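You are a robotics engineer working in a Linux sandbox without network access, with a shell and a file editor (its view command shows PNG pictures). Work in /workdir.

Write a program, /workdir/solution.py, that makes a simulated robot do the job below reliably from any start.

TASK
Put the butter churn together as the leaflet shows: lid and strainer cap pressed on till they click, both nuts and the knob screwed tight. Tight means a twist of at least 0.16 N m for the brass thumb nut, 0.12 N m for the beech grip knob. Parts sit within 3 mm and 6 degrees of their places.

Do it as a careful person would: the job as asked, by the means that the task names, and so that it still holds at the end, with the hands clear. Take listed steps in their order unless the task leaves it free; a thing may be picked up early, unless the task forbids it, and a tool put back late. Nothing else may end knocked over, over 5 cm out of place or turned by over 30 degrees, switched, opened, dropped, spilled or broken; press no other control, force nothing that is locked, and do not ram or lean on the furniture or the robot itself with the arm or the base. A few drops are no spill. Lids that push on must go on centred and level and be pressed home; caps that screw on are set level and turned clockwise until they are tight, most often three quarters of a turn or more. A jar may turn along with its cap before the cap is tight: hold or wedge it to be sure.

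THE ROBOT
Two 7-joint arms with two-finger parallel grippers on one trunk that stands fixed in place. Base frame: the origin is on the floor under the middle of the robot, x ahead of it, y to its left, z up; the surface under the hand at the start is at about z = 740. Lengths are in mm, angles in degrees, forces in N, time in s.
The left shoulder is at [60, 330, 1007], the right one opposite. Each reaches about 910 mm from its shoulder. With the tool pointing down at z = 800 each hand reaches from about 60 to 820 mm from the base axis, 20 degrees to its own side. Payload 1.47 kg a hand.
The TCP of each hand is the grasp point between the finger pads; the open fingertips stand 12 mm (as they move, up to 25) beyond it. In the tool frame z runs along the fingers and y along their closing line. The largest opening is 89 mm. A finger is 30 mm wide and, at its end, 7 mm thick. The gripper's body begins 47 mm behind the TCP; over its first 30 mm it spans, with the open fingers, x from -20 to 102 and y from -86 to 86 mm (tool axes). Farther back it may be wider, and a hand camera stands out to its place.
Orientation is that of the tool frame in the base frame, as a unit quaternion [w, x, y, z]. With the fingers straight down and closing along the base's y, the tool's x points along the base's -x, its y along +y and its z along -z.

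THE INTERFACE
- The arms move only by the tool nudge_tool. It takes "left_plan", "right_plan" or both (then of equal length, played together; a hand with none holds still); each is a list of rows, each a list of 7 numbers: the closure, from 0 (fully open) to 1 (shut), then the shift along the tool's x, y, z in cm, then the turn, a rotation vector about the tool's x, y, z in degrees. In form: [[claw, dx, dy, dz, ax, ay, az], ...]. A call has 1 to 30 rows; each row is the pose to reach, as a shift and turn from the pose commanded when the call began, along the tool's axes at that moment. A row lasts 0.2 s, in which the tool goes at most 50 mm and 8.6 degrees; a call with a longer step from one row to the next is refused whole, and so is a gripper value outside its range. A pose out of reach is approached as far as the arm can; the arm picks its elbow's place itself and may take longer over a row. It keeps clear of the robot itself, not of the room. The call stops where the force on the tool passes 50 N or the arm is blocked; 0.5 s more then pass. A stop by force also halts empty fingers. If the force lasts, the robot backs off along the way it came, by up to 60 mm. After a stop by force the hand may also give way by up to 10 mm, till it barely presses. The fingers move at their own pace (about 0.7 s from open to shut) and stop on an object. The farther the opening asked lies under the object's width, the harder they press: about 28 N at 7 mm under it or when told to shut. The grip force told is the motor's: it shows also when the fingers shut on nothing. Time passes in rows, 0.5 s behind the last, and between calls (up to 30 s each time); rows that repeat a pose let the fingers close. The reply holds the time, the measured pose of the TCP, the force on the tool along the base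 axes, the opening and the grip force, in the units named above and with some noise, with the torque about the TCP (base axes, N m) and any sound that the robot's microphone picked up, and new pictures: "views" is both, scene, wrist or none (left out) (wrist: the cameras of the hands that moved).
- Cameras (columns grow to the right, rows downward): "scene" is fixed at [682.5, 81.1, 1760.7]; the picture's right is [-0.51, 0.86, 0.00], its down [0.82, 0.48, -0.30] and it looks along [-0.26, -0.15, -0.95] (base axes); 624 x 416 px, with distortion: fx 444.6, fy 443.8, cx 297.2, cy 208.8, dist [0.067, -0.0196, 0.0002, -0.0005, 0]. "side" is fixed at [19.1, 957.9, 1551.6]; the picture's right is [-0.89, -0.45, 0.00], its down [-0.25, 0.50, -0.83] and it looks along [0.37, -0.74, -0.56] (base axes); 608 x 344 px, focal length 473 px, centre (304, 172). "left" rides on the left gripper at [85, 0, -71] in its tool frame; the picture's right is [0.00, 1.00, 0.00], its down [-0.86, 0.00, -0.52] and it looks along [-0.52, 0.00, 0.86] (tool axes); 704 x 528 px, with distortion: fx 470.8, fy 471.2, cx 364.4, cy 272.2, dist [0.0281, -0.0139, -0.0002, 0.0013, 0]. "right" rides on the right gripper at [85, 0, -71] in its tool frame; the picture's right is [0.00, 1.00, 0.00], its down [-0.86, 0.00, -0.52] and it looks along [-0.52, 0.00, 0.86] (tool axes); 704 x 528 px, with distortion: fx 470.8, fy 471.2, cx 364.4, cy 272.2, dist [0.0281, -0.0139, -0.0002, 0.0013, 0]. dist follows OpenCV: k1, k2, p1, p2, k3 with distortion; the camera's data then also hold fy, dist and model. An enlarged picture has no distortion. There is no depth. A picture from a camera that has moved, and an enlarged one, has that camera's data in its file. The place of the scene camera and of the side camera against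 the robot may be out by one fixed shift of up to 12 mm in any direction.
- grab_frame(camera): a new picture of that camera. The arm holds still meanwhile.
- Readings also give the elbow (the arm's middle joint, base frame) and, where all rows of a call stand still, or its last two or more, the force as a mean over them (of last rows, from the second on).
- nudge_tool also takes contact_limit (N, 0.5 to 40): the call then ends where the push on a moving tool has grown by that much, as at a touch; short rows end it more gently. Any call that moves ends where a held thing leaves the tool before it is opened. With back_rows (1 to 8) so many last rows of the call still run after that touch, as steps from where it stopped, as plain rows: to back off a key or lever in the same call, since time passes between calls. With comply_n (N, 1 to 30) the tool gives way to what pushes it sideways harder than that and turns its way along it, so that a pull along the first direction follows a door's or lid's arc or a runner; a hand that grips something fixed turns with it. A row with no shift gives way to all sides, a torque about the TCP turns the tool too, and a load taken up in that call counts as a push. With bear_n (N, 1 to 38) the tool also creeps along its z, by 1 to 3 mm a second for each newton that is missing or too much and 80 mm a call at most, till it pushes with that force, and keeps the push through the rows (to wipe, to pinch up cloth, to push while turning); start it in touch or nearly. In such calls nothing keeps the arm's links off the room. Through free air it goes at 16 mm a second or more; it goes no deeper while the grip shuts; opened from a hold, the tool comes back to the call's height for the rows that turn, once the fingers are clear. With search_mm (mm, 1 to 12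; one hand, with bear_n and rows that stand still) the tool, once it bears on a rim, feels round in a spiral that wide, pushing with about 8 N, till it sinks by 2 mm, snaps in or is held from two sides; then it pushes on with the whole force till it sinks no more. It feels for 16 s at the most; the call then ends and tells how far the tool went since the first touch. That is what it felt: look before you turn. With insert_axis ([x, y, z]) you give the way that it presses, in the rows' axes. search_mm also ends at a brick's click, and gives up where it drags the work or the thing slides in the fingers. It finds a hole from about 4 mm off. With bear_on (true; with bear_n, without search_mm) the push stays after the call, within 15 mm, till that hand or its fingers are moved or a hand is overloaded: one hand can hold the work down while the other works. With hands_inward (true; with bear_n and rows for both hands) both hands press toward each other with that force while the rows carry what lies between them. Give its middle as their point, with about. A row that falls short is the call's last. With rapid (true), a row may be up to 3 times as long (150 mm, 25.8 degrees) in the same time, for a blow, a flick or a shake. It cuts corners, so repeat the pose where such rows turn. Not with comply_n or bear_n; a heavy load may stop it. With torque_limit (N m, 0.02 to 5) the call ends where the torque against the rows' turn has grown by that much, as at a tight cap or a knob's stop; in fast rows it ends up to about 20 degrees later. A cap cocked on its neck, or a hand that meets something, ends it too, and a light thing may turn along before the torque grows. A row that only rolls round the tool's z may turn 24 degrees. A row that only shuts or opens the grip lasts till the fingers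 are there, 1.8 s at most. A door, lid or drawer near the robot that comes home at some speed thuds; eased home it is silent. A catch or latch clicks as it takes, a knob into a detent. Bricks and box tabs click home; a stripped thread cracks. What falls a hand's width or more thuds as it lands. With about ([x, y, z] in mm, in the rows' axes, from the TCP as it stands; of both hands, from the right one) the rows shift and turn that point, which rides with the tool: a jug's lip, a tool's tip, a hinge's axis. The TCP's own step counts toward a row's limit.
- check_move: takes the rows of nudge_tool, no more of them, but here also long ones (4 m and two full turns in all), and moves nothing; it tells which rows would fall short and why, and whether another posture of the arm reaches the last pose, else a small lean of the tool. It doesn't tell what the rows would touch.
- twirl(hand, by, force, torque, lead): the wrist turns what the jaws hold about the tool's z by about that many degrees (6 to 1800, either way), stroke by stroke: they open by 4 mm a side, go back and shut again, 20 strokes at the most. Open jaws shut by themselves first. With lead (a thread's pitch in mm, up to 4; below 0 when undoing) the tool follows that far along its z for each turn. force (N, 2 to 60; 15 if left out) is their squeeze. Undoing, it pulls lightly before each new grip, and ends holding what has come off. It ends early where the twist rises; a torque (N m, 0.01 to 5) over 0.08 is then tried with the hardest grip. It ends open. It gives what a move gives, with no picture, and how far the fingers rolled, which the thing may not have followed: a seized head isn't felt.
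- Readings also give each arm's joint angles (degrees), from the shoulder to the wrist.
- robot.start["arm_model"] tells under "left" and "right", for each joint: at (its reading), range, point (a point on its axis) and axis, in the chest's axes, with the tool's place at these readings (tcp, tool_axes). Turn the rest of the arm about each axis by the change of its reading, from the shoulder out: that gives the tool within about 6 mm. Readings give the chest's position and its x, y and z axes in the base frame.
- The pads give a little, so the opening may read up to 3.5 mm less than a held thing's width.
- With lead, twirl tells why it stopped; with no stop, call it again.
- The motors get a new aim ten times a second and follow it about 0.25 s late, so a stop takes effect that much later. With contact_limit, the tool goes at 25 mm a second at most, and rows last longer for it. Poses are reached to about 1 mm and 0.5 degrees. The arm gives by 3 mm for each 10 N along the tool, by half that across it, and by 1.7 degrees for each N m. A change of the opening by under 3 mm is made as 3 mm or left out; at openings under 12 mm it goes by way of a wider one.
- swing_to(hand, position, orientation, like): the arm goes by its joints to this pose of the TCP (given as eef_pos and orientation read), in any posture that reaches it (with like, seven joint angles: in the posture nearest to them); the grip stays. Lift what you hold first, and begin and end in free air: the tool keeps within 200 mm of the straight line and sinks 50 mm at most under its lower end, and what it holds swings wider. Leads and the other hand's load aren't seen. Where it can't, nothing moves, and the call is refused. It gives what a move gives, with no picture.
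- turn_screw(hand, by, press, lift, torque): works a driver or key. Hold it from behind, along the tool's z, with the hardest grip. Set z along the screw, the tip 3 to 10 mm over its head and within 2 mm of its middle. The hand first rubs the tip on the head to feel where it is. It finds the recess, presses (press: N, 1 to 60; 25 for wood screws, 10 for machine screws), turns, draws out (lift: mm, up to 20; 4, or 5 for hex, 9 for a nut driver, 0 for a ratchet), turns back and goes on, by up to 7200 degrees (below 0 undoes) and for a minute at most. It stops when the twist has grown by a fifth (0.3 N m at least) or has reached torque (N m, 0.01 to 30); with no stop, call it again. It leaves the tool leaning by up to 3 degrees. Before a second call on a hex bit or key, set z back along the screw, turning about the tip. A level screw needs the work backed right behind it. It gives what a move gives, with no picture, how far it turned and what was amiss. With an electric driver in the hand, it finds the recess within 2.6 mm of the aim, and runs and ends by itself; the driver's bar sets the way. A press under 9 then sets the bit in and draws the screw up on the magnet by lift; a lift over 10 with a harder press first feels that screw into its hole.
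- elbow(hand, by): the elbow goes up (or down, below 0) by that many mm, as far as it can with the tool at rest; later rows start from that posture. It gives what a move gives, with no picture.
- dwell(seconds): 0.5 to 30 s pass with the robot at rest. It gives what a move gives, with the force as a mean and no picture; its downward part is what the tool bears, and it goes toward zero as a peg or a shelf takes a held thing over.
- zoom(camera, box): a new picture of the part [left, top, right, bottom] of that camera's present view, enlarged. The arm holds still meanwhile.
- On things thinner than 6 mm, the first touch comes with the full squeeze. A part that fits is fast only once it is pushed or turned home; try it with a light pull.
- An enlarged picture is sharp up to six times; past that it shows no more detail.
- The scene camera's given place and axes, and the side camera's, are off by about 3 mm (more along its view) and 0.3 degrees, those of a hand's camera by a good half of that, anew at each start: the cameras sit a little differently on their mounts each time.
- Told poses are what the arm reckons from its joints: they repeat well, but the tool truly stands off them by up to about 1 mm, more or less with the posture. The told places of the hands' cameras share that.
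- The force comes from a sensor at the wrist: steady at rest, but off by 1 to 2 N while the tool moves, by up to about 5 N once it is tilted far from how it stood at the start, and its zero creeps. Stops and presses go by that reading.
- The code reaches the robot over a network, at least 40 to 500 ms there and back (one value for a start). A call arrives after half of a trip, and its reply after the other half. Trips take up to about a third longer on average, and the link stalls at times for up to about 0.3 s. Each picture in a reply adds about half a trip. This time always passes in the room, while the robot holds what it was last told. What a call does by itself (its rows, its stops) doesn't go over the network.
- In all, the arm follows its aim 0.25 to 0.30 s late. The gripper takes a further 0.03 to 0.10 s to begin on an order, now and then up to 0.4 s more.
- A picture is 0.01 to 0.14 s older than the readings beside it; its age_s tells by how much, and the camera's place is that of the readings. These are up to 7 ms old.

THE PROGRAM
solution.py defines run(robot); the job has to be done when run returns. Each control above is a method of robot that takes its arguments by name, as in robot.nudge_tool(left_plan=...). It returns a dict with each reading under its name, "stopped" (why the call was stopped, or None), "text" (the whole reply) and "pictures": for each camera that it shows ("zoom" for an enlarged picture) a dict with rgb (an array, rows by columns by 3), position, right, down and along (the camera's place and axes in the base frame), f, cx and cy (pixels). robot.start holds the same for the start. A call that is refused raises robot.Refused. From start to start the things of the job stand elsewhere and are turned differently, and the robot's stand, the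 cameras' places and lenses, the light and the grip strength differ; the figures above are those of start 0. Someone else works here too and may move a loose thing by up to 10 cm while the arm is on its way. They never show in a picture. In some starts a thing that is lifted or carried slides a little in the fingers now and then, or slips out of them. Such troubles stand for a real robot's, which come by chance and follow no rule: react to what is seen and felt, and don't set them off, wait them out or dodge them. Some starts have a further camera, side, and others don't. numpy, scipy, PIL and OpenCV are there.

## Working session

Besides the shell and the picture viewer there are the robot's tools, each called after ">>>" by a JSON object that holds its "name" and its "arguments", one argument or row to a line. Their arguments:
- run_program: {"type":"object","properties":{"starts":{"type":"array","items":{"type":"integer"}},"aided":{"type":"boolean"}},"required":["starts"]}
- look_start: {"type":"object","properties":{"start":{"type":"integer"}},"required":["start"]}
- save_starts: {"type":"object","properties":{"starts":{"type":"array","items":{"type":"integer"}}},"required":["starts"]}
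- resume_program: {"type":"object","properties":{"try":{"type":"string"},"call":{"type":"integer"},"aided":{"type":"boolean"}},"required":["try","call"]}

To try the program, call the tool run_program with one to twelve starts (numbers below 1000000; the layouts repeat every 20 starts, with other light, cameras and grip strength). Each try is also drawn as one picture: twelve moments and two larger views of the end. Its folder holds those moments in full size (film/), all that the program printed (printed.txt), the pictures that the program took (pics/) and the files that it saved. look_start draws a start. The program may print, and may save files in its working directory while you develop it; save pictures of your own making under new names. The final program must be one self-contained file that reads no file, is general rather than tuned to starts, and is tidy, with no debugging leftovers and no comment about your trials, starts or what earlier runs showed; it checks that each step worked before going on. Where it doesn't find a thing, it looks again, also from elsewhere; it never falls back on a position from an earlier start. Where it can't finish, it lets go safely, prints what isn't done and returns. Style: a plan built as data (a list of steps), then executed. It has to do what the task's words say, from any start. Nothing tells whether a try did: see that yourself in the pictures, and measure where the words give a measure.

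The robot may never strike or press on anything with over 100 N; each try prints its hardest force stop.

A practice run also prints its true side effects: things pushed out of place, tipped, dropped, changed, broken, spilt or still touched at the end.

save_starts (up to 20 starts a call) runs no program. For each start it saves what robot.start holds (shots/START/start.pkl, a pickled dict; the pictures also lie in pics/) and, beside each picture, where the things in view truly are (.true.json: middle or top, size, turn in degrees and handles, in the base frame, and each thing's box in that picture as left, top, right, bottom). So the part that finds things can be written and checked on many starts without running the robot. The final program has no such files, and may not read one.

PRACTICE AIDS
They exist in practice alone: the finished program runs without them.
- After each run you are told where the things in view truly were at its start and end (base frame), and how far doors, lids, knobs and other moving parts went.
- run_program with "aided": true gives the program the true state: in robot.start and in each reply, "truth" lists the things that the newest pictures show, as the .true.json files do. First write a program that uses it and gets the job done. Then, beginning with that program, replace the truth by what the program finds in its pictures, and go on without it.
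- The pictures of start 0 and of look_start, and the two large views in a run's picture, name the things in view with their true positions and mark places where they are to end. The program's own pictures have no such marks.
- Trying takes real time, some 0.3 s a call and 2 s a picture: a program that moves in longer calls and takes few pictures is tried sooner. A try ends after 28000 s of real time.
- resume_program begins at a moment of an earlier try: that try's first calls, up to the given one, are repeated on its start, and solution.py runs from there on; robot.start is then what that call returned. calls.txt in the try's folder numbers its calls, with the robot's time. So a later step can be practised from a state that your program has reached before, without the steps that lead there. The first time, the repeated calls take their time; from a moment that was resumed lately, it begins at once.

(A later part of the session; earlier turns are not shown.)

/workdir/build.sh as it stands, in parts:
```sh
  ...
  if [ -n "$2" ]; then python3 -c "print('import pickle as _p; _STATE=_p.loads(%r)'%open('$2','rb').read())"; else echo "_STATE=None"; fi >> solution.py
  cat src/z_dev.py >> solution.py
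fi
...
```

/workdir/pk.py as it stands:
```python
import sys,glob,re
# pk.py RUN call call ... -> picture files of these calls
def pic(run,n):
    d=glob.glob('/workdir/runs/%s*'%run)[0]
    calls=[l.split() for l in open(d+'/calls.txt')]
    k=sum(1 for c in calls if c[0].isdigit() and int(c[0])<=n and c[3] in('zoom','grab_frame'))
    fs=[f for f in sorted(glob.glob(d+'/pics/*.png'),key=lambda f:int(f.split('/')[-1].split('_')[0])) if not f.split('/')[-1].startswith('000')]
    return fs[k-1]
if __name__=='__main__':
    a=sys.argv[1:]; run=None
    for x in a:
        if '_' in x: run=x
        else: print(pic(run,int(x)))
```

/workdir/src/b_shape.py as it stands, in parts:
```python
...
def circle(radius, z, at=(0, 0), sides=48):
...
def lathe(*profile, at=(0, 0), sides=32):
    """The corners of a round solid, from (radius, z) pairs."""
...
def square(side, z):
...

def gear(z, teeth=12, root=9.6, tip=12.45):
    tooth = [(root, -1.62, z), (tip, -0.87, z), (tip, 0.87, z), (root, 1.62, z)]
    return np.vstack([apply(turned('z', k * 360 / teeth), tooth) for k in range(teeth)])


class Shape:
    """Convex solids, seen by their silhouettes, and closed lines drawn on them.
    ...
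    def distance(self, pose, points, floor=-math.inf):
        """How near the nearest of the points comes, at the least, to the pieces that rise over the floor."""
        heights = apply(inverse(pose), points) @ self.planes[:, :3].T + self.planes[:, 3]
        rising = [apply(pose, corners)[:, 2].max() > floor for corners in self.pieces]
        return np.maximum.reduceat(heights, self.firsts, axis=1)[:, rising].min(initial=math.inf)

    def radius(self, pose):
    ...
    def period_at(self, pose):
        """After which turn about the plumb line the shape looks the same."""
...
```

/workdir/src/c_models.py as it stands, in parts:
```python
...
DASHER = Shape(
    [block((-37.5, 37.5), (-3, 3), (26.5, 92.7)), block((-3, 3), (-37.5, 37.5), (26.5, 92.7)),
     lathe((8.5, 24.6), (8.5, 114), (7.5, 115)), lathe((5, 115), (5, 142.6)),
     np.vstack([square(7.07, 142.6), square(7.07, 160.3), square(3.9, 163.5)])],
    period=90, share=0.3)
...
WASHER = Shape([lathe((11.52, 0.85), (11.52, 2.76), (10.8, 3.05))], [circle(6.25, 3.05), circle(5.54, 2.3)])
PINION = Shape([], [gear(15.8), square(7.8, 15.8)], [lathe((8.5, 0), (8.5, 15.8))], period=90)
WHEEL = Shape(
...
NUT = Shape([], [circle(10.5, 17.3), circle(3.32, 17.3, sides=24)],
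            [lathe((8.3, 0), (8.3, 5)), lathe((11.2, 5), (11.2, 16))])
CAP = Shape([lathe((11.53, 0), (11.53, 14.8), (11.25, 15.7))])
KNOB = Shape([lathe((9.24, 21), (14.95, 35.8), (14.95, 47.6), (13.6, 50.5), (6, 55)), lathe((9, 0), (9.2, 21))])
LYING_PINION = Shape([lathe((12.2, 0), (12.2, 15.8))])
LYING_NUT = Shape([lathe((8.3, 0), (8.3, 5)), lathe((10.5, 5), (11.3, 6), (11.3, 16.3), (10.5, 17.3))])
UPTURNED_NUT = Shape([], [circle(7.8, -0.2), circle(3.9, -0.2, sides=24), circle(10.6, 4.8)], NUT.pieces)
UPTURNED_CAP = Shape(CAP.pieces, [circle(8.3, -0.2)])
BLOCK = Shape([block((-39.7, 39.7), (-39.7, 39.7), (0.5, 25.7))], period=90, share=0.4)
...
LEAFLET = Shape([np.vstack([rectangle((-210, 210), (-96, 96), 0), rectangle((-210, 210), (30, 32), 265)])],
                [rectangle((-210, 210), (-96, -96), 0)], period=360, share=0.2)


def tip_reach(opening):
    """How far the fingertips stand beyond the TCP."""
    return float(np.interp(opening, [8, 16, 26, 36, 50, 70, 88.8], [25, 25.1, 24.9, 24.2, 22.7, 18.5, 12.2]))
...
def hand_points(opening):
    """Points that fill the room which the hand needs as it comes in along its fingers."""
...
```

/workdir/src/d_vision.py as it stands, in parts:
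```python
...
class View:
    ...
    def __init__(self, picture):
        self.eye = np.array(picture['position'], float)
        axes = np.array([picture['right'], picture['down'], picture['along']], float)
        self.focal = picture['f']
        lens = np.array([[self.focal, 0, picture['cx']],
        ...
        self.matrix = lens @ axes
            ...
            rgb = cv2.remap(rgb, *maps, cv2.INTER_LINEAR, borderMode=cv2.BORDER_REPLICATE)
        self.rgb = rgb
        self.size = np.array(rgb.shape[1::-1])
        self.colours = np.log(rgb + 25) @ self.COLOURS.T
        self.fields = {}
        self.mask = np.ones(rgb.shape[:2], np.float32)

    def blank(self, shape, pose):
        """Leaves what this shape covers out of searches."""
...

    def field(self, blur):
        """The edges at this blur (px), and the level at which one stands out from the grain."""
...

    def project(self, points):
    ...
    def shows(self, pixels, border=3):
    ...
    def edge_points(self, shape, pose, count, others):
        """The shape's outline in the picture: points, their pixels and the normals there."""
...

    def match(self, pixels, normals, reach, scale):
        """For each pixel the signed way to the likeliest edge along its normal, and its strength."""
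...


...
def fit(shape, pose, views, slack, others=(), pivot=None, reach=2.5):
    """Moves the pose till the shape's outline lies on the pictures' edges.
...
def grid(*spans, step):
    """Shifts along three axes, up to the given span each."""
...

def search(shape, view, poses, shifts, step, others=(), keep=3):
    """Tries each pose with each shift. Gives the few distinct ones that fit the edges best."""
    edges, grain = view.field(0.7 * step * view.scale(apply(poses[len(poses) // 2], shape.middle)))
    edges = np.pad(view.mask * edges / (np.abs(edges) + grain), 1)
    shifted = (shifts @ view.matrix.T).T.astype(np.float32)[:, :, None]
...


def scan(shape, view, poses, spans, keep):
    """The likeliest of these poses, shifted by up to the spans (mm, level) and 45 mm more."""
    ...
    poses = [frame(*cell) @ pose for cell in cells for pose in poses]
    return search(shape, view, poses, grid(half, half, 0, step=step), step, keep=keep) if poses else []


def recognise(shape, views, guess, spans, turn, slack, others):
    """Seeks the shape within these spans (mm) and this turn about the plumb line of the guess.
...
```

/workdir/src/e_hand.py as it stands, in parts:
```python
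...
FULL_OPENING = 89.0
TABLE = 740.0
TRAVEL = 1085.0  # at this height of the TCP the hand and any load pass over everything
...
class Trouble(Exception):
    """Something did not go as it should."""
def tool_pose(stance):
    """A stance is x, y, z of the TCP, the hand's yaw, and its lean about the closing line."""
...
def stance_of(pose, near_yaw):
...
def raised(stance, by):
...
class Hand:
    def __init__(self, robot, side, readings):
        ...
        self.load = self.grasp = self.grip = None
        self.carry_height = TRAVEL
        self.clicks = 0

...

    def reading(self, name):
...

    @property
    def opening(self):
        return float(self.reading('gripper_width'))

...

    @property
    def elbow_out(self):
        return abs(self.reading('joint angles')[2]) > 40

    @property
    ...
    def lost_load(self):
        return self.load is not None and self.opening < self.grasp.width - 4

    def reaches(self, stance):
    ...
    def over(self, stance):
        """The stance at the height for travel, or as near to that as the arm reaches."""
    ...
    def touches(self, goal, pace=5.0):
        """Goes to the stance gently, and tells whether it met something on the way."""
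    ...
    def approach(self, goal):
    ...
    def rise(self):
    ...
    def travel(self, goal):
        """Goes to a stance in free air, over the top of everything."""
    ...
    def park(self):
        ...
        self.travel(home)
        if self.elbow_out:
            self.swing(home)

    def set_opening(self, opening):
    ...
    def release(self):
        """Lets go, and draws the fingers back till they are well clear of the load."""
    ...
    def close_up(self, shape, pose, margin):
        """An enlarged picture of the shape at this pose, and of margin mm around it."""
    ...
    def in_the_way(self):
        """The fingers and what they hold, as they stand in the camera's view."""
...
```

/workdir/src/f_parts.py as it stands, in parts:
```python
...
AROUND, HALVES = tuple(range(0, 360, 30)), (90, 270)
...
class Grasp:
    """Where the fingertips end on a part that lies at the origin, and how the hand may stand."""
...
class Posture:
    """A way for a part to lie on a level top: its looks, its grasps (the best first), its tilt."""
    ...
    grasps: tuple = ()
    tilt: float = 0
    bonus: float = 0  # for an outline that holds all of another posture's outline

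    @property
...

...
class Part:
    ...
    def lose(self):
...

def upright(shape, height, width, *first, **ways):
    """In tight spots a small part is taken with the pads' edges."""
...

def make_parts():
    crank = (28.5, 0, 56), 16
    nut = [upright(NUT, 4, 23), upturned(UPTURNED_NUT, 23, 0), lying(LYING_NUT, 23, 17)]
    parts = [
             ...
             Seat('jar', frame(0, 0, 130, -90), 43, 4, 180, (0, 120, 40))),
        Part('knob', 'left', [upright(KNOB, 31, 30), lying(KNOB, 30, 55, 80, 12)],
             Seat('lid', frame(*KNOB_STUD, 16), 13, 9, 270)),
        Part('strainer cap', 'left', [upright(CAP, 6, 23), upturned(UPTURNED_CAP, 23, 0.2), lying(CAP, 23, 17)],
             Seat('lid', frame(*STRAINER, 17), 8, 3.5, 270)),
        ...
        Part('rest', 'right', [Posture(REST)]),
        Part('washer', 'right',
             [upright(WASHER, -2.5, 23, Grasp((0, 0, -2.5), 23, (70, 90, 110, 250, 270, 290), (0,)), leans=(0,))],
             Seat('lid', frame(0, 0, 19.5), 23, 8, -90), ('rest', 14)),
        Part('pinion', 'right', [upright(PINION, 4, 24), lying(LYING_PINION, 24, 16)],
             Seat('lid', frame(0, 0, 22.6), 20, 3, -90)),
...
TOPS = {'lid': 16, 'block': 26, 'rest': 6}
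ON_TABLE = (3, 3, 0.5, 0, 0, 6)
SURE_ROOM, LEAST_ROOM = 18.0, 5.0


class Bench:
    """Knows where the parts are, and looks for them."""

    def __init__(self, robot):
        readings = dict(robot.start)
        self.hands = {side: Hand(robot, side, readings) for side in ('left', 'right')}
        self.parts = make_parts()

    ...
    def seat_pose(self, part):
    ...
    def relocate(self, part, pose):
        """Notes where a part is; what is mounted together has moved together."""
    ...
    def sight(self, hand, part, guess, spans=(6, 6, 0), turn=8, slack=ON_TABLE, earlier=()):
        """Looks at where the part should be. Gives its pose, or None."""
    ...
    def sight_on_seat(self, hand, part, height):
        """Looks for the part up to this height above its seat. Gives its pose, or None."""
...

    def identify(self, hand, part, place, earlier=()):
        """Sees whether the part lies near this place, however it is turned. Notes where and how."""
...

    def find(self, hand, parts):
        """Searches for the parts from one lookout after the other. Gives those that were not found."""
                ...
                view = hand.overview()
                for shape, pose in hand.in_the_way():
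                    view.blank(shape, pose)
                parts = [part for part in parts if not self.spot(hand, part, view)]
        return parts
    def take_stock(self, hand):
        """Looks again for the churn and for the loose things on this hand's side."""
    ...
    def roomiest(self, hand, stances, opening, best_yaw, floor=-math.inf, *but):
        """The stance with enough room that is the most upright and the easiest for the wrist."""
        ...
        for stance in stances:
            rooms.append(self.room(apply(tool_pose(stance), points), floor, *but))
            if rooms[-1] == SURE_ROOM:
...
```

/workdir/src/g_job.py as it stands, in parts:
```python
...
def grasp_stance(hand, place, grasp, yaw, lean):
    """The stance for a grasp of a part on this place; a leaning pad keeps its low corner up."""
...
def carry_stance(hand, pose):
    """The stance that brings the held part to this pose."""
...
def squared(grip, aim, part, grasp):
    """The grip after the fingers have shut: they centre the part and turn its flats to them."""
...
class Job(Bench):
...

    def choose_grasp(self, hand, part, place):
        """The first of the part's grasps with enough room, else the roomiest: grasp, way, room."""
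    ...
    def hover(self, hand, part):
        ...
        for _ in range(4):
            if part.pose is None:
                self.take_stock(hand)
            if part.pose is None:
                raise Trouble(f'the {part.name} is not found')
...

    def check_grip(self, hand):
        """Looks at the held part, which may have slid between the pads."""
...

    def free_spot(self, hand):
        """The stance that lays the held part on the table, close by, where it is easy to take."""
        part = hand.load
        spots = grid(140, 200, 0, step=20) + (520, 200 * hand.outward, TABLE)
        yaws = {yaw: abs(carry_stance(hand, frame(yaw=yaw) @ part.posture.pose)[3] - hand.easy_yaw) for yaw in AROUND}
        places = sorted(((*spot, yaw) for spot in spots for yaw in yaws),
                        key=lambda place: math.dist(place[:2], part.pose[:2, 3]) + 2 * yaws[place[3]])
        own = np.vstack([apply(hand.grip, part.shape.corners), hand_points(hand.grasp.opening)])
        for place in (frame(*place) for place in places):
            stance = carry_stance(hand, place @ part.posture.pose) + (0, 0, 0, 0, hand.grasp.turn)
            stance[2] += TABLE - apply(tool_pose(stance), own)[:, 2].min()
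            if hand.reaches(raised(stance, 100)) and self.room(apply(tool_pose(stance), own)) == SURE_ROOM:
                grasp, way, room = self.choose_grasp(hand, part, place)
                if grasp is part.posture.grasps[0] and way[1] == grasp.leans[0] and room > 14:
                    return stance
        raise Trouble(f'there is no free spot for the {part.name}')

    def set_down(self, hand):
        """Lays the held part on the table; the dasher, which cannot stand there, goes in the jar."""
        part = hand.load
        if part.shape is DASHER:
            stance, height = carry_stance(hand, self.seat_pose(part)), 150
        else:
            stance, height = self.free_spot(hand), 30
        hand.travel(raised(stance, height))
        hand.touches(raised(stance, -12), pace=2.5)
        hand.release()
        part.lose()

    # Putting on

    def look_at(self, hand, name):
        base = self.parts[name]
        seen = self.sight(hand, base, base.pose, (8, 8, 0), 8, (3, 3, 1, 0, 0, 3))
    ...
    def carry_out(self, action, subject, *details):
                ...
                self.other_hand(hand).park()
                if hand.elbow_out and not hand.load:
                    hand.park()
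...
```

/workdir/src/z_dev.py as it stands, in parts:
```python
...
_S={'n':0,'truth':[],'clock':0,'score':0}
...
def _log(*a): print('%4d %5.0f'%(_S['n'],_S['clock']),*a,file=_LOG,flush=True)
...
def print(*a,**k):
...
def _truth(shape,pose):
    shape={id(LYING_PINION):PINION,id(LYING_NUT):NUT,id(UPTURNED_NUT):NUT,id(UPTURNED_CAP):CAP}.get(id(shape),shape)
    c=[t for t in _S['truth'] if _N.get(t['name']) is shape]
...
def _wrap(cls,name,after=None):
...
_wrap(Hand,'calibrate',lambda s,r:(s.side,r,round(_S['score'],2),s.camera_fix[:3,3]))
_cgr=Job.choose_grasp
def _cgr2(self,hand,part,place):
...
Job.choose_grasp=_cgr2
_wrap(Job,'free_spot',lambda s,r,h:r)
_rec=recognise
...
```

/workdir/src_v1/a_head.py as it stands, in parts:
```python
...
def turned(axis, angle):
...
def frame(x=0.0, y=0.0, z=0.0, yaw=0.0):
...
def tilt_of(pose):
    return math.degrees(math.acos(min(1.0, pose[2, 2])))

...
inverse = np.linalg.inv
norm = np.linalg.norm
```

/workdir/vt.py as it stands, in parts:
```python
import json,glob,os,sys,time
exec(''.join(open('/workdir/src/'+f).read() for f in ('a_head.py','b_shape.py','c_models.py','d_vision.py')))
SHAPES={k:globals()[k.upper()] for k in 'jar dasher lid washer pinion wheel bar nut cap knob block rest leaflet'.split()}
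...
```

```bash
cd /workdir && ./lr 041_start6 2185 2212 | head -8; ./lr 041_start2 1591 1640 230 | grep -E "SHORT|swing|J " | head; ./lr 041_start4 380 413 200| head -8; python3 mont.py /tmp/m.png 4 400 0 $(python3 pk.py 041_start6 2188 041_start0 659 041_start2 1392 1417 041_start1 154 143 041_start4 159 374 377 380 413 041_start0 818)
```

```text
2185 2666 found knob 0.13 0.81 [573.5 223.9 749.1 -79. 80. ] TRUE [578. 196. 728. -158. 81.]
2185 2666 STEP put_on ('knob',)
2185 2666 choose knob tilt 80 grasp 0 (180, -25) 13.9
2188 2685 none knob 0.09 0.46 [578.6 197.3 740.2 -79.] 
2194 2696 found lid 0.76 [522.5 -12.8 870.6 -89.8] TRUE [523.9 -13.5 870. -89.]
2195 2696 found block 0.80 [411.9 184.1 741.1 35.6] TRUE [411. 182. 740. -54.]
2196 2696 MISS knob 0.07 [534.5 21.2 887.8 -89.9 0.1] TRUE [578. 196. 728. -158. 81.]
2197 2696 none knob 0.00 0.37 [512.5 -46.8 886.6] 
1611 1908 left [] ['left hand out of reach, approached as far as the arm can: row 8 (row 8: joint 5, 6 at its end (1 is at the shoulder); short by 4.0 mm and 4.0 degrees)'] [386.9 209.1 1119.5 32.8 9.8] F [-0.1 0. 0.4] w 39.3 J [3
1611 1908 SHORT left goal [390 190 1130 0 0] at [386.9 209.1 1119.5 32.8 9.8] J [3. 11. 15. 80. -175. -95. 51.] clock: 1908.4 | left_eef_pos: [387.2, 209.4, 1119.4] | left_orientation: [-0.081, -0.281, 0.956, -0.025] | left_ft_for
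1636 1943 left [] ['left hand out of reach, approached as far as the arm can: row 7 (row 7: joint 6, 7 at its end (1 is at the shoulder); short by 17.0 mm and 8.0 degrees)'] [466.6 219.3 1054.6 196.4 0.6] F [0.5 0. 0.1] w 29.7 J [
1636 1943 SHORT left goal [519.3 73.6 1056.3 272.4 0.1] at [466.6 219.3 1054.6 196.4 0.6] J [62. 44. -88. 82. -136. -94. 175.] clock: 1943.2 | left_eef_pos: [466.9, 218.8, 1054.6] | left_orientation: [0.001, 0.99, 0.144, 0.004] | 
1637 1944 PRINT Trouble: swing_to was refused: it found no way there; nothing moved.
 380 543 sight first nut 0.80 [340.1 -26.9 756.8 -179.7 180. ] TRUE [340. -27. 740. -57. 180.]
 383 549 free_spot [382.4 -38.6 765. -149.7 57.2]
 396 575 found lid 0.69 [481.1 15.4 870.5 -93.9] TRUE [479.4 16.5 870. -94.]
 397 575 found rest 0.86 [608. -257.7 742.8 75.1] TRUE [607. -257. 740. -105.]
 398 575 found washer 0.62 [588.5 -174.2 739.7 1.2] TRUE [586. -174. 740. 152. 180.]
 399 575 found second nut 0.71 [400.2 -326.7 740.2 -0.3] TRUE [399. -326. 740. -115.]
 400 575 MISS first nut 0.18 [453.6 -35.9 962.3 -93.9 0.1] TRUE [397. -29. 737. -61. 90.]
 401 575 none first nut 0.00 0.00 0.00 [513.1 -6.6 886.5] 
```

View /tmp/m.png

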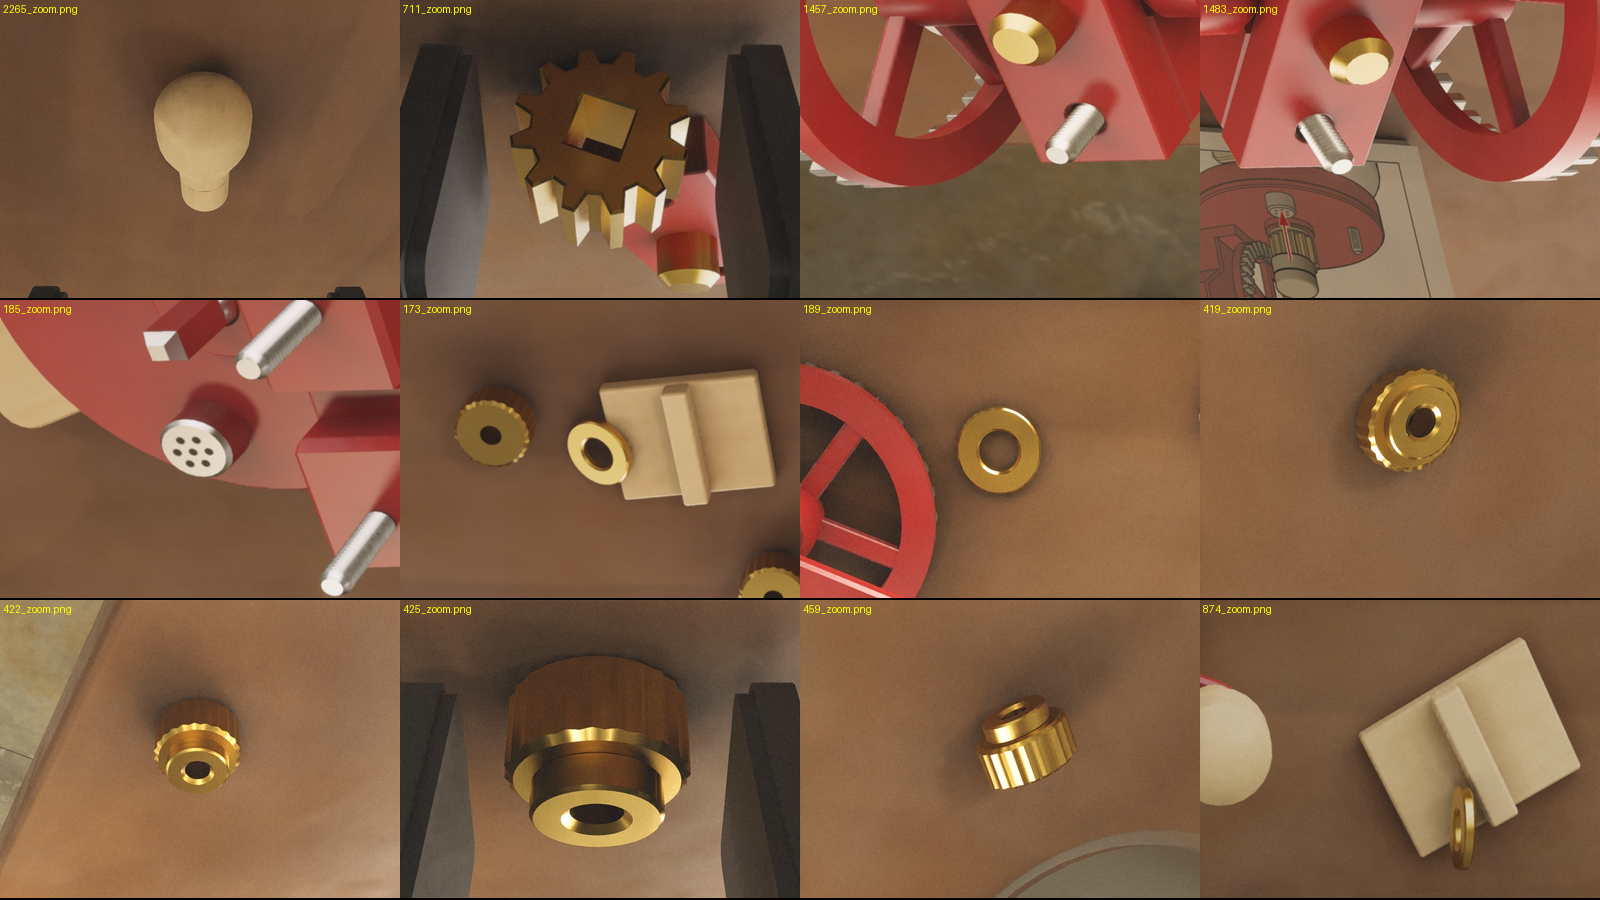

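```bash
cd /workdir && ./lr 041_start2 1700 1779 260 | grep -E "swing" | tail -3; ./lr 041_start2 120 190 | grep -E "found washer|choose|grip washer|sight washer" | head -8; ./lr 041_start0 3892 4315 | grep -E "lid|lower_onto|PRINT" | tail -32 | head -24
```

```text
1719 2085 PRINT Trouble: swing_to was refused: it found no way there; nothing moved.
1760 2156 PRINT Trouble: swing_to was refused: it found no way there; nothing moved.
1771 2180 left swing_to ['hand', 'position', 'orientation', 'like'] [] [389.2 340.7 1084.9 159.9 -0.1] F [0.4 -0.2 0.1] w 38.7 J [37. -34. -28. 124. -15. 87. -6.]
 153 236 found washer 0.71 [655.8 -231.6 739.9 0.3] TRUE [656. -232. 740. -142. 180.]
 153 236 choose washer tilt 0 grasp 3 (150, 0) 3.6
 156 244 found washer 0.73 [655.8 -231.6 738.7 0.4] TRUE [656. -232. 740. -142. 180.]
 159 249 sight washer 0.63 [655.1 -231.6 739.2 0.3] TRUE [656. -232. 740. -142. 180.]
 165 260 grip washer 0.89 d [0.1 0. 0.1] [-0. -0.1 -0. ] at [-8.6 0. 28.3] w 21.9 F 28.4 [510.5 39.4 956.9 122.8 0.5] TRUE [511. 40. 958. -17. 180.]
 170 270 grip washer 0.78 d [0.2 0.1 0.1] [-0. -0.2 -0. ] at [-8.6 0. 28.3] w 21.9 F 27.9 [509.6 39.8 889.2 122.3 0.3] TRUE [510. 40. 890. -17. 180.]
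 175 275 sight washer 0.82 [509.6 39.8 889. 122.6 0.1] TRUE [510. 40. 890. -17. 180.]
 176 277 choose pinion tilt 0 grasp 0 (180, 0) 18.0
4262 4209 none lid 0.05 [320. 540. 870. -90.] 
4263 4209 none lid 0.11 [320. 430. 870. -120.] 
4264 4209 none lid 0.14 [770. 565. 870. 0.] 
4268 4219 none lid 0.00 [551. 7.7 869.9 58.] 
4269 4219 none lid 0.11 [315. 485. 870. -150.] 
4270 4219 none lid 0.13 [365. 585. 870. -90.] 
4271 4219 none lid 0.10 [300. 495. 870. 60.] 
4272 4219 none lid 0.07 [375. 585. 870. -120.] 
4273 4219 none lid 0.13 [320. 485. 870. 90.] 
4274 4219 none lid 0.13 [315. 480. 870. 60.] 
4275 4219 none lid 0.15 [355. 585. 870. 180.] 
4276 4219 none lid 0.10 [300. 495. 870. -60.] 
4280 4229 none lid 0.08 [551. 7.7 869.9 58.] 
4281 4229 none lid 0.11 [565. -40. 870. -150.] 
4282 4229 none lid 0.12 [545. -50. 870. 150.] 
4283 4229 none lid 0.14 [555. -20. 870. -150.] 
4284 4229 none lid 0.14 [785. -320. 870. 120.] 
4285 4229 none lid 0.12 [550. -45. 870. -150.] 
4286 4229 none lid 0.15 [800. -260. 870. 180.] 
4287 4229 none lid 0.12 [560. -45. 870. -120.] 
4288 4229 none lid 0.18 [855. 335. 870. -150.] 
4293 4246 none lid 0.11 [551. 7.7 869.9 58.] 
4294 4246 none lid 0.16 [580. -20. 870. -150.] 
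4295 4246 none lid 0.12 [580. -20. 870. 30.] 
```

```bash
cd /workdir && ./lr 041_start0 3892 4315 190| grep -E "found|sight lid|lower_onto|PRINT|grip|swing|force|SHORT" | head -30; cat runs/041_start0/printed.txt | tail -3; python3 -c "
from PIL import Image
im=Image.open('runs/041_start0/film.png'); print(im.size); im.resize((im.width*1400//im.width, im.height*1400//im.width)).save('/tmp/m.png')"
```

```text
3892 3715 PRINT Trouble: the knob slipped out of the fingers.
3901 3730 found lid 0.75 [531.2 13.6 870.3 -87.5] TRUE [532.8 14.5 870. -88.]
3902 3730 found block 0.67 [437.3 204.5 738.8 83.9] TRUE [439. 204. 740. -96.]
3915 3730 found knob 0.22 0.77 [551.9 174.5 749. -53.1 80. ] TRUE [574. 337. 740. -126.]
3924 3762 found lid 0.73 [531.2 13.5 870.2 -87.5] TRUE [532.8 14.5 870. -88.]
3925 3762 found block 0.56 [441.2 204. 738.6 83.9] TRUE [439. 204. 740. -96.]
3940 3762 found knob 0.20 0.80 [552.2 174.1 749. -53. 80. ] TRUE [574. 337. 740. -126.]
3949 3794 found lid 0.72 [531.4 13.6 870.1 -87.5] TRUE [532.8 14.5 870. -88.]
3950 3794 found block 0.71 [437.6 204.6 738.3 83.9] TRUE [439. 204. 740. -96.]
3964 3794 found knob 0.21 0.80 [552.3 174.2 749. -53.1 80. ] TRUE [574. 337. 740. -126.]
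3973 3823 found lid 0.75 [531.4 13.7 870. -87.5] TRUE [532.8 14.5 870. -88.]
3974 3823 found block 0.61 [441.3 204.2 738.3 83.9] TRUE [439. 204. 740. -96.]
3988 3823 found knob 0.21 0.80 [552.2 174.3 749. -53.1 80. ] TRUE [574. 337. 740. -126.]
3991 3843 PRINT Trouble: the knob cannot be made out from above.
4001 3860 found lid 0.71 [531.4 13.6 870. 57.] TRUE [532.8 14.5 870. -88.]
4002 3860 found block 0.60 [437.5 203.6 737.5 83.9] TRUE [439. 204. 740. -96.]
4017 3860 found knob 0.17 0.79 [552.4 174.2 749. -53.1 80. ] TRUE [574. 337. 740. -126.]
4021 3887 found knob 0.14 0.53 [553.5 174.5 749.2 -52.6 80. ] TRUE [574. 337. 740. -126.]
4040 3930 found lid 0.59 [531.4 13.7 869.9 49.2] TRUE [532.8 14.5 870. -88.]
4041 3930 found block 0.76 [437.6 204.8 737.4 83.9] TRUE [439. 204. 740. -96.]
4056 3930 found knob 0.19 0.58 [621.5 -134.9 748.8 20. 80. ] TRUE [574. 337. 740. -126.]
4067 3965 found lid 0.63 [531.2 13.6 869.9 57.9] TRUE [532.8 14.5 870. -88.]
4068 3965 found block 0.62 [437.3 203.4 736.9 83.9] TRUE [439. 204. 740. -96.]
4085 3965 found knob 0.15 0.77 [664.2 241.6 749.1 179.7 80. ] TRUE [574. 337. 740. -126.]
4088 3986 found knob 0.08 0.56 [664.1 241.6 749.4 179.7 80. ] TRUE [574. 337. 740. -126.]
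4108 4030 found lid 0.61 [531.6 13.8 869.9 58.] TRUE [532.8 14.5 870. -88.]
4109 4030 found block 0.62 [437.9 203.8 736.8 83.9] TRUE [439. 204. 740. -96.]
4119 4030 found knob 0.75 0.41 [654.1 239.9 740.2 -1.6] TRUE [574. 337. 740. -126.]
4123 4047 found knob 0.66 0.12 [655. 239.9 739.3 -2.] TRUE [574. 337. 740. -126.]
4132 4064 grip knob 0.52 d [-0. 0.1 -0.4] [0. 0. -0.] at [0.5 -0. 23.3] w 29.7 F 28.0 [502.2 -9.9 943.8 72.8 0.4] TRUE [574. 337. 740. -126.]
Trouble: the lid is not found.
Trouble: the lid is not found.
The churn is put together.
(1280, 1000)
```

View /tmp/m.png

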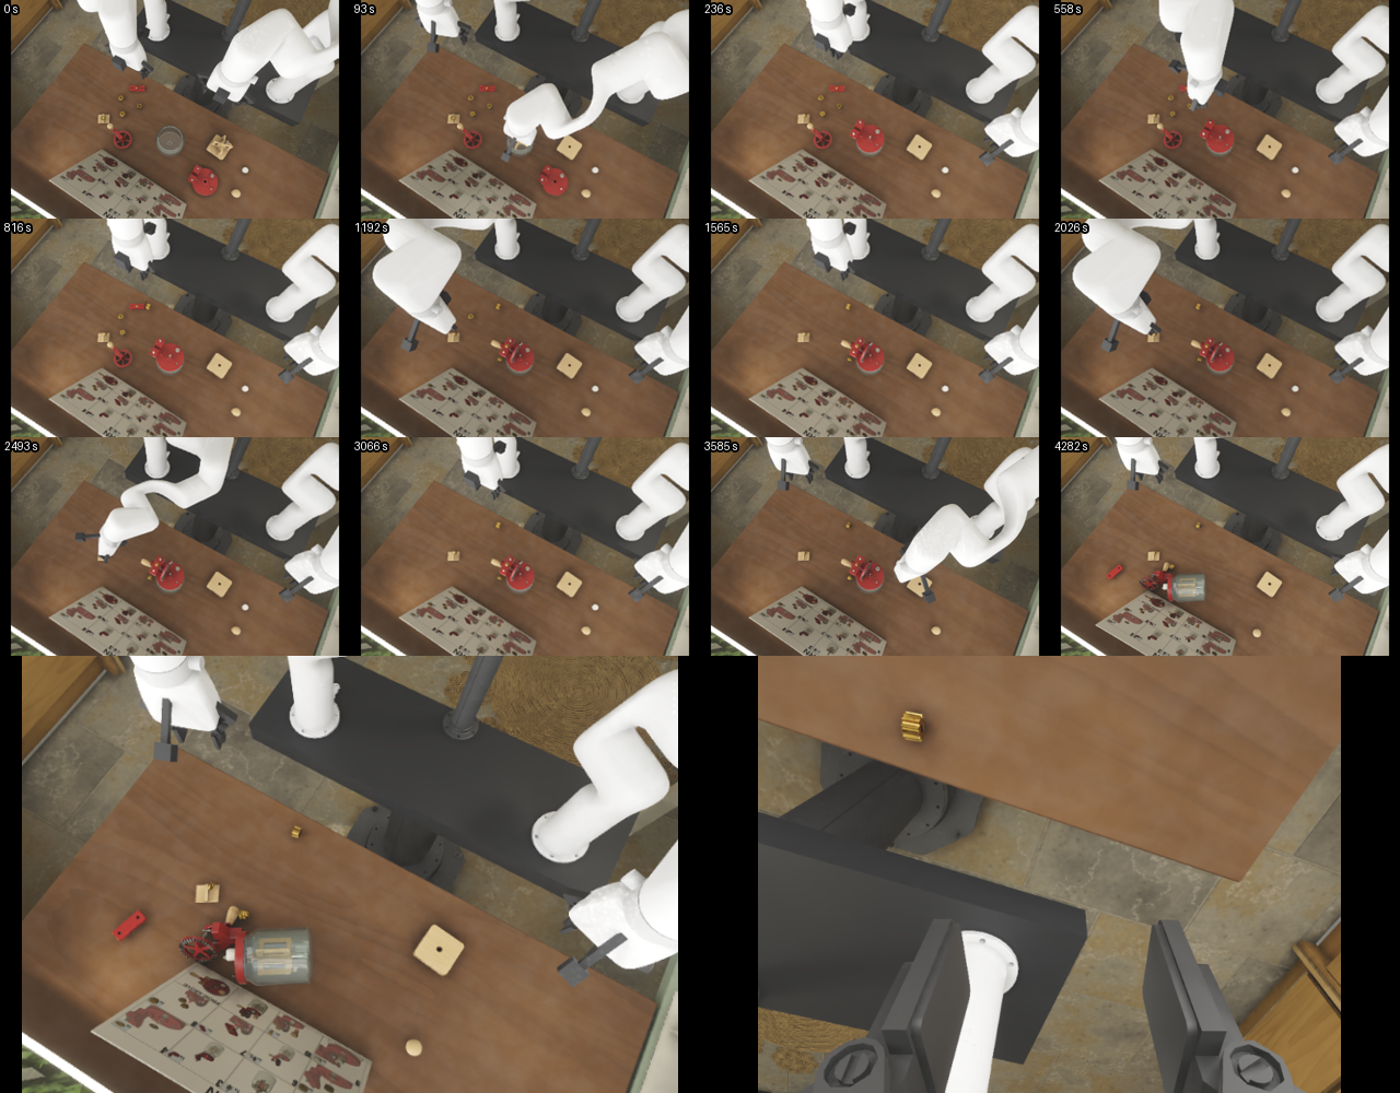

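```bash
cd /workdir && cp -r src src_v2 && python3 - <<'E'
def sub(f,*pairs):
    s=open('src/'+f).read()
    for a,b in zip(pairs[::2],pairs[1::2]):
        assert s.count(a)==1,(f,a,s.count(a))
        s=s.replace(a,b)
    open('src/'+f,'w').write(s)
def between(f,a,b,new):
    s=open('src/'+f).read(); i=s.index(a); j=s.index(b,i)
    open('src/'+f,'w').write(s[:i]+new+s[j:])
sub('a_head.py',"math.acos(min(1.0, pose[2, 2]))","math.atan2(norm(pose[:2, 2]), pose[2, 2])")
sub('b_shape.py','''def gear(z, teeth=12, root=9.6, tip=12.45):
    tooth = [(root, -1.62, z), (tip, -0.87, z), (tip, 0.87, z), (root, 1.62, z)]
    return np.vstack([apply(turned('z', k * 360 / teeth), tooth) for k in range(teeth)])
''','''def teeth(zs, first=0):
    """The corners of each of the pinion's twelve teeth."""
    tooth = [(x, y, z) for z in zs for x, y in ((9.6, -1.62), (12.45, -0.87), (12.45, 0.87), (9.6, 1.62))]
    return [apply(turned('z', angle), tooth) for angle in range(first, 360, 30)]
''','''        rising = [apply(pose, corners)[:, 2].max() > floor for corners in self.pieces]
        return np.maximum.reduceat(heights, self.firsts, axis=1)[:, rising].min(initial=math.inf)
''','''        rising = [apply(pose, corners)[:, 2].max() > floor for corners in self.pieces]
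        return np.maximum.reduceat(heights, self.firsts, axis=1)[:, rising].min(initial=math.inf)
''')
sub('c_models.py',"[gear(15.8), square(7.8, 15.8)]","[np.vstack(teeth([15.8])), square(7.8, 15.8)]",
"LYING_PINION = Shape([lathe((12.2, 0), (12.2, 15.8))])","LYING_PINION = Shape(teeth([0, 15.8], 15), cores=[lathe((9.9, 0), (9.9, 15.8))])",
"UPTURNED_CAP = Shape(CAP.pieces, [circle(8.3, -0.2)])","OPEN_CAP = Shape(CAP.pieces, [circle(8.1, -0.2)])",
"""period=360, share=0.2)


def tip_reach""","""period=360, share=0.2)
FROM_AFAR = {PINION: NUT, LYING_PINION: CAP}


def tip_reach""")
between('d_vision.py','''        self.mask = np.ones(rgb''','''    def field(''','''
    def mask(self, things, floor):
        """0 where these things are seen to rise over the floor, else 1."""
        mask = np.ones(self.size[::-1], np.float32)
        for corners in (apply(pose, piece) for shape, pose in things for piece in shape.pieces):
            if corners[:, 2].max() > floor:
                hull = cv2.convexHull(self.project(corners).clip(-1e4, 1e4).astype(np.int32))
                cv2.fillConvexPoly(mask, hull, 0)
                cv2.polylines(mask, [hull], True, 0, 7)
        return mask

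''')
sub('d_vision.py','''    def match(self''','''    def extent(self, shape, pose, others=()):
        """A measure for the length of the outline that is to be seen."""
        pixels = self.edge_points(shape, pose, 2000, others)[1]
        return len(np.unique(pixels[self.shows(pixels)] // 4, axis=0)) + 1

    def match(self''',
"def search(shape, view, poses, shifts, step, others=(), keep=3):","def search(shape, view, poses, shifts, step, others=(), keep=3, mask=1):",
"np.pad(view.mask * edges","np.pad(mask * edges",
"def scan(shape, view, poses, spans, keep):","def scan(shape, view, poses, spans, keep, mask):",
"step, keep=keep) if poses","step, (), keep, mask) if poses",
"        self.rgb = rgb\n","        self.rgb = rgb\n")
sub('e_hand.py','''    def elbow_out(self):
        return abs(self.reading('joint angles')[2]) > 40
''','''    def contorted(self):
        """Whether the elbow has swung out or the wrist has flipped over."""
        joints = self.reading('joint angles')
        return abs(joints[2]) > 40 or joints[5] < 0
''',"        if self.elbow_out:\n","        if self.contorted:\n",
"self.opening < self.grasp.width - 4","self.opening < self.held_width / 2",
"        self.carry_height = TRAVEL\n","        self.held_width, self.carry_height = 0.0, TRAVEL\n")

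between('f_parts.py','''    tilt: float = 0
    bonus''','''    @property
    def pose''','''    tilt: float = 0

''')
between('f_parts.py','def upright(','def make_parts','''def fetching(width, height=2):
    """A grasp from any side, that only brings a part out of a tight spot."""
    return Grasp((0, 0, height), width, leans=(0, 25, -25, 45), mounts=False)


def upright(shape, height, width, **ways):
    """Close to other things a small part is taken with the pads' edges."""
    grasps = [Grasp((0, 0, height), width, ahead=ahead, **ways) for ahead in (0, 8, -8)]
    return Posture(shape, (*grasps, Grasp((0, 0, height), width, **ways | {'leans': (45,)}, mounts=False)))


def lying(shape, width, tilt=90, along=0, yaws=(180,)):
    """A part that has fallen on its side, with its top toward x."""
    at = (along, 0, 1.7)
    return Posture(shape, (Grasp(at, width, yaws, (-25,), mounts=False, turn=80),
                           Grasp(at, width, (0, 180), mounts=False), fetching(width + 6)), tilt)


def upturned(shape, width):
    return Posture(shape, (Grasp((0, 0, 1.7), width, AROUND, (-20,), 5, mounts=False, turn=77), fetching(width)), 180)


''')
sub('f_parts.py',
"nut = [upright(NUT, 4, 23), upturned(UPTURNED_NUT, 23, 0), lying(LYING_NUT, 23, 17)]","""nut = [upright(NUT, 4, 23), upturned(UPTURNED_NUT, 23), lying(LYING_NUT, 23)]
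    washer = (Grasp((0, 0, -2.5), 23, (70, 90, 110, 250, 270, 290), (0,)),
              *(Grasp((0, 0, -2.5), 23, leans=(0,), ahead=ahead) for ahead in (0, 9, -9)))""",
"lying(KNOB, 30, 55, 80, 12)","lying(KNOB, 30, 80, 12)",
"upturned(UPTURNED_CAP, 23, 0.2), lying(CAP, 23, 17)","upturned(OPEN_CAP, 23), lying(OPEN_CAP, 23)",
"""        Part('washer', 'right',
             [upright(WASHER, -2.5, 23, Grasp((0, 0, -2.5), 23, (70, 90, 110, 250, 270, 290), (0,)), leans=(0,))],
""","""        Part('washer', 'right', [Posture(WASHER, washer), Posture(WASHER, (fetching(23, 0),), 20)],
""",
"lying(LYING_PINION, 24, 16)","lying(LYING_PINION, 24, yaws=(0, 180))")
between('f_parts.py','    def identify(','    def find(','''    def identify(self, hand, part, place):
        """Sees whether the part lies near this place. Notes where, and in which posture."""
        view = hand.close_up(part.shape, place @ part.posture.pose, 28 if part.fallen else 14)
        others, found = self.others(part) + hand.in_the_way(), []
        turn = 6 if part.shape is LEAFLET else 180 if part.fallen or part.pose is None else 20
        for posture in part.postures if part.fallen else [part.posture]:
            shape = posture.shape
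            for pose, score in recognise(shape, [view], place @ posture.pose, (10, 10, 0), turn, ON_TABLE, others):
                shown = view.extent(shape, pose, others)
                if score > shape.share and (not part.fallen or shown > 0.7 * view.extent(shape, pose)):
                    found.append(((score - 0.4) * shown if part.fallen else score, posture, pose))
        if found:
            _, part.posture, pose = max(found, key=lambda entry: entry[0])
            part.view = view
            self.relocate(part, pose)
        return bool(found)

    # Searching

    def likely_places(self, hand, part, view, middle, spans, keep):
        """Places on the level around this middle where the view shows something like the part, and how like."""
        others = hand.in_the_way() + ([] if part.mounted else self.others(part))
        mask = view.mask(others, middle[2] + 1)
        for posture in part.postures if part.fallen else [part.posture]:
            shape = FROM_AFAR.get(posture.shape, posture.shape)
            yaws = np.unique(np.arange(12) * shape.period_at(posture.pose) / 12)
            if shape is LEAFLET or part.mounted:
                yaws = np.arange(-120, -59, 4)
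            for pose in scan(shape, view, [frame(*middle, yaw) @ posture.pose for yaw in yaws], spans, keep, mask):
                pose, score = fit(shape, pose, [view], ON_TABLE, others, frame(*apply(pose, shape.middle)), 4)
                yield score * view.extent(shape, pose, others) / view.extent(shape, pose), pose @ inverse(posture.pose)

    def places(self, hand, part, view):
        """Where a part may be: where it was, on its stand, on the table, or on top of something."""
        if part.pose is not None:
            yield part.place
        if part.stand and self.parts[part.stand[0]].pose is not None:
            yield self.parts[part.stand[0]].pose @ frame(z=part.stand[1])
        height = TABLE + (part.seat.pose[2, 3] if part.mounted else 0)
        likely = list(self.likely_places(hand, part, view, (560, 0, height), (300, 540), 8))
        for name, height in TOPS.items():
            top = self.parts[name]
            if part.fallen and top is not part and top.pose is not None:
                likely += [(score, place) for score, place in
                           self.likely_places(hand, part, view, apply(top.pose, (0, 0, height)), (0, 0), 2)
                           if top.shape.distance(top.pose, apply(place, [(0, 0, -2)])) < 0]
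        tried = []
        for _, place in sorted(likely, key=lambda entry: -entry[0]):
            if len(tried) < 6 and all(math.dist(place[:3, 3], other) > 5 for other in tried):
                tried.append(place[:3, 3])
                yield place

    def spot(self, hand, part, view):
        """Looks for the part from where the hand stands. Tells whether it was found."""
        if part.fallen and part.pose is None and part.seat:
            part.pose = self.sight_on_seat(hand, part, part.seat.entry)
            if part.pose is not None:
                return True
        return any(self.identify(hand, part, place) for place in self.places(hand, part, view))

''')
sub('f_parts.py','''                for shape, pose in hand.in_the_way():
                    view.blank(shape, pose)
''','')

between('g_job.py','    def choose_grasp(','    def check_grip(','''    def choose_grasp(self, hand, part):
        """The first of the part's grasps with enough room, else the roomiest, and the stance for it."""
        choices, place = [], part.place
        for grasp in part.posture.grasps:
            stances = [grasp_stance(hand, place, grasp, yaw, lean) for yaw in grasp.yaws for lean in grasp.leans]
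            choices.append((grasp, *self.roomiest(hand, stances, grasp.opening, hand.easy_yaw, place[2, 3] + 1, part)))
            if choices[-1][2] > LEAST_ROOM:
                break
        grasp, stance, room = max(choices, key=lambda choice: choice[2])
        if room < -LEAST_ROOM:
            raise Trouble(f'there is no room to take the {part.name}')
        return grasp, stance

    def hover(self, hand, part, height):
        """Brings the hand this far over the part, ready for a grasp. Gives the grasp and its stance."""
        grasp, stance = self.choose_grasp(hand, part)
        hand.closure = 1 - (grasp.opening + (19 if height > 50 else 0)) / FULL_OPENING
        hand.travel(raised(stance, apply(part.pose, part.shape.corners)[:, 2].max() + height - stance[2]))
        return grasp, stance

    def look_from_above(self, hand, part):
        for _ in range(3):
            if hand.contorted:
                hand.park()
            if part.pose is None:
                self.take_stock(hand)
            if part.pose is None:
                raise Trouble(f'the {part.name} is not found')
            self.hover(hand, part, 70)
            if not part.fallen:
                part.pose = self.sight(hand, part, part.pose)
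            elif not self.identify(hand, part, part.place):
                part.lose()
            if part.pose is not None:
                return
        raise Trouble(f'the {part.name} cannot be made out from above')

    def take(self, hand, part):
        self.look_from_above(hand, part)
        grasp, stance = self.hover(hand, part, 50)
        hand.approach(stance)
        seen = part.pose
        if grasp.mounts:
            seen = self.sight(hand, part, part.pose, (3, 3, 0), 3, (1, 1, 0.7, 0, 0, 2), [part.view])
        if seen is None:
            raise Trouble(f'the {part.name} is not between the fingers')
        hand.set_opening(0)
        if hand.opening < 2 or grasp.mounts and abs(hand.opening - grasp.width + 0.5) > 2.5:
            raise Trouble(f'the fingers shut to {hand.opening:.0f} mm on the {part.name}')
        hand.load, hand.grasp, hand.held_width, part.clicks = part, grasp, hand.opening, hand.clicks
        hand.grip = squared(inverse(hand.pose) @ seen, inverse(tool_pose(stance)) @ part.pose, part, grasp)
        tallest = max(apply(pose, shape.corners)[:, 2].max() for shape, pose in self.others(self.parts['leaflet']))
        hand.carry_height = min(TRAVEL, tallest + 25 + norm(apply(hand.grip, part.shape.corners), axis=1).max())
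        hand.rise()

''')
between('g_job.py','    def free_spot(','    # Putting on','''    def free_spot(self, hand):
        """The stance that lays the held part on the table, close by, where it is open to all sides."""
        part = hand.load
        lean = stance_of(part.pose @ inverse(hand.grip), 0)[4] + hand.grasp.turn
        own = np.vstack([apply(hand.grip, part.shape.corners), hand_points(hand.grasp.opening)])
        spots = sorted(grid(120, 160, 0, step=20) + (500, 220 * hand.outward, TABLE),
                       key=lambda spot: (-self.room(CLEARING + spot), math.dist(spot, part.pose[:3, 3])))
        for spot in spots:
            for yaw in (90, 120, 60, 270, 240, 300):
                pose = tool_pose((0, 0, 0, yaw * hand.outward, lean))
                middle = apply(pose @ hand.grip, part.shape.middle)
                lowest = apply(pose, own)[:, 2].min()
                stance = np.array([*spot - (*middle[:2], lowest), yaw * hand.outward, lean])
                if hand.reaches(raised(stance, 100)) and self.room(swept(stance, own)) == SURE_ROOM:
                    return stance
        raise Trouble(f'there is no free spot for the {part.name}')

    def set_down(self, hand):
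        """Lays the held part on the table; the dasher, which cannot stand there, goes in the jar."""
        part = hand.load
        if part.shape is DASHER:
            stance, height = carry_stance(hand, self.seat_pose(part)), 150
        else:
            stance, height = self.free_spot(hand), 30
        hand.travel(raised(stance, height))
        hand.touches(raised(stance, -12), pace=2.5)
        middle = apply(hand.pose @ hand.grip, part.shape.middle)
        hand.release()
        part.lose()
        if part.shape is not DASHER:
            part.pose = frame(*middle[:2], TABLE)

''')
sub('g_job.py','''                if hand.elbow_out and not hand.load:''','''                if hand.contorted and not hand.load:''',
'''            if part.pose is None:
                self.take_stock(hand)
            if part.mounted:''','''            if part.pose is None:
                self.take_stock(hand)
            if part.mounted:''')
sub('f_parts.py','''self.room(apply(tool_pose(stance), points), floor, *but)''','''self.room(swept(stance, points), floor, *but)''',
'''SURE_ROOM, LEAST_ROOM = 18.0, 5.0

''','''SURE_ROOM, LEAST_ROOM = 18.0, 5.0
CLEARING = lathe((10, 5), (30, 5), (50, 5), (90, 100), sides=12)


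def swept(stance, points):
    """Where these points of the hand pass as it comes straight down to the stance."""
    heights = (0, 35, 70, 110) if abs(stance[4]) > 5 else (0,)
    return np.vstack([apply(tool_pose(raised(stance, height)), points) for height in heights])

''')
sub('z_dev.py',"id(UPTURNED_CAP)","id(OPEN_CAP)")
between('z_dev.py','_cgr=Job.choose_grasp','_wrap(Job,\'free_spot\'','''_rm=Bench.roomiest
def _rm2(self,*a):
    r=_rm(self,*a); _S.setdefault('rooms',[]).append(round(float(r[1]),1)); return r
Bench.roomiest=_rm2
_cgr=Job.choose_grasp
def _cgr2(self,hand,part):
    _S['rooms']=[]; r=None
    try: r=_cgr(self,hand,part)
    finally: _log('  choose',part.name,'tilt',part.posture.tilt,_S['rooms'],r and r[1])
    return r
Job.choose_grasp=_cgr2
''')
E
./build.sh dev; grep -n "def travel" -A9 src/e_hand.py
```

```text
171:    def travel(self, goal):
172-        """Goes to a stance in free air, over the top of everything."""
173-        if norm((goal - self.stance)[[0, 1, 3, 4]]) > 25:
174-            self.rise()
175-            if self.go(self.over(goal)):
176-                self.swing(self.over(goal))
177-        self.move(goal)
178-
179-    def look_out(self, lookout):
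180-        self.travel(np.array(lookout) * (1, self.outward, 1, self.outward, 1))
```

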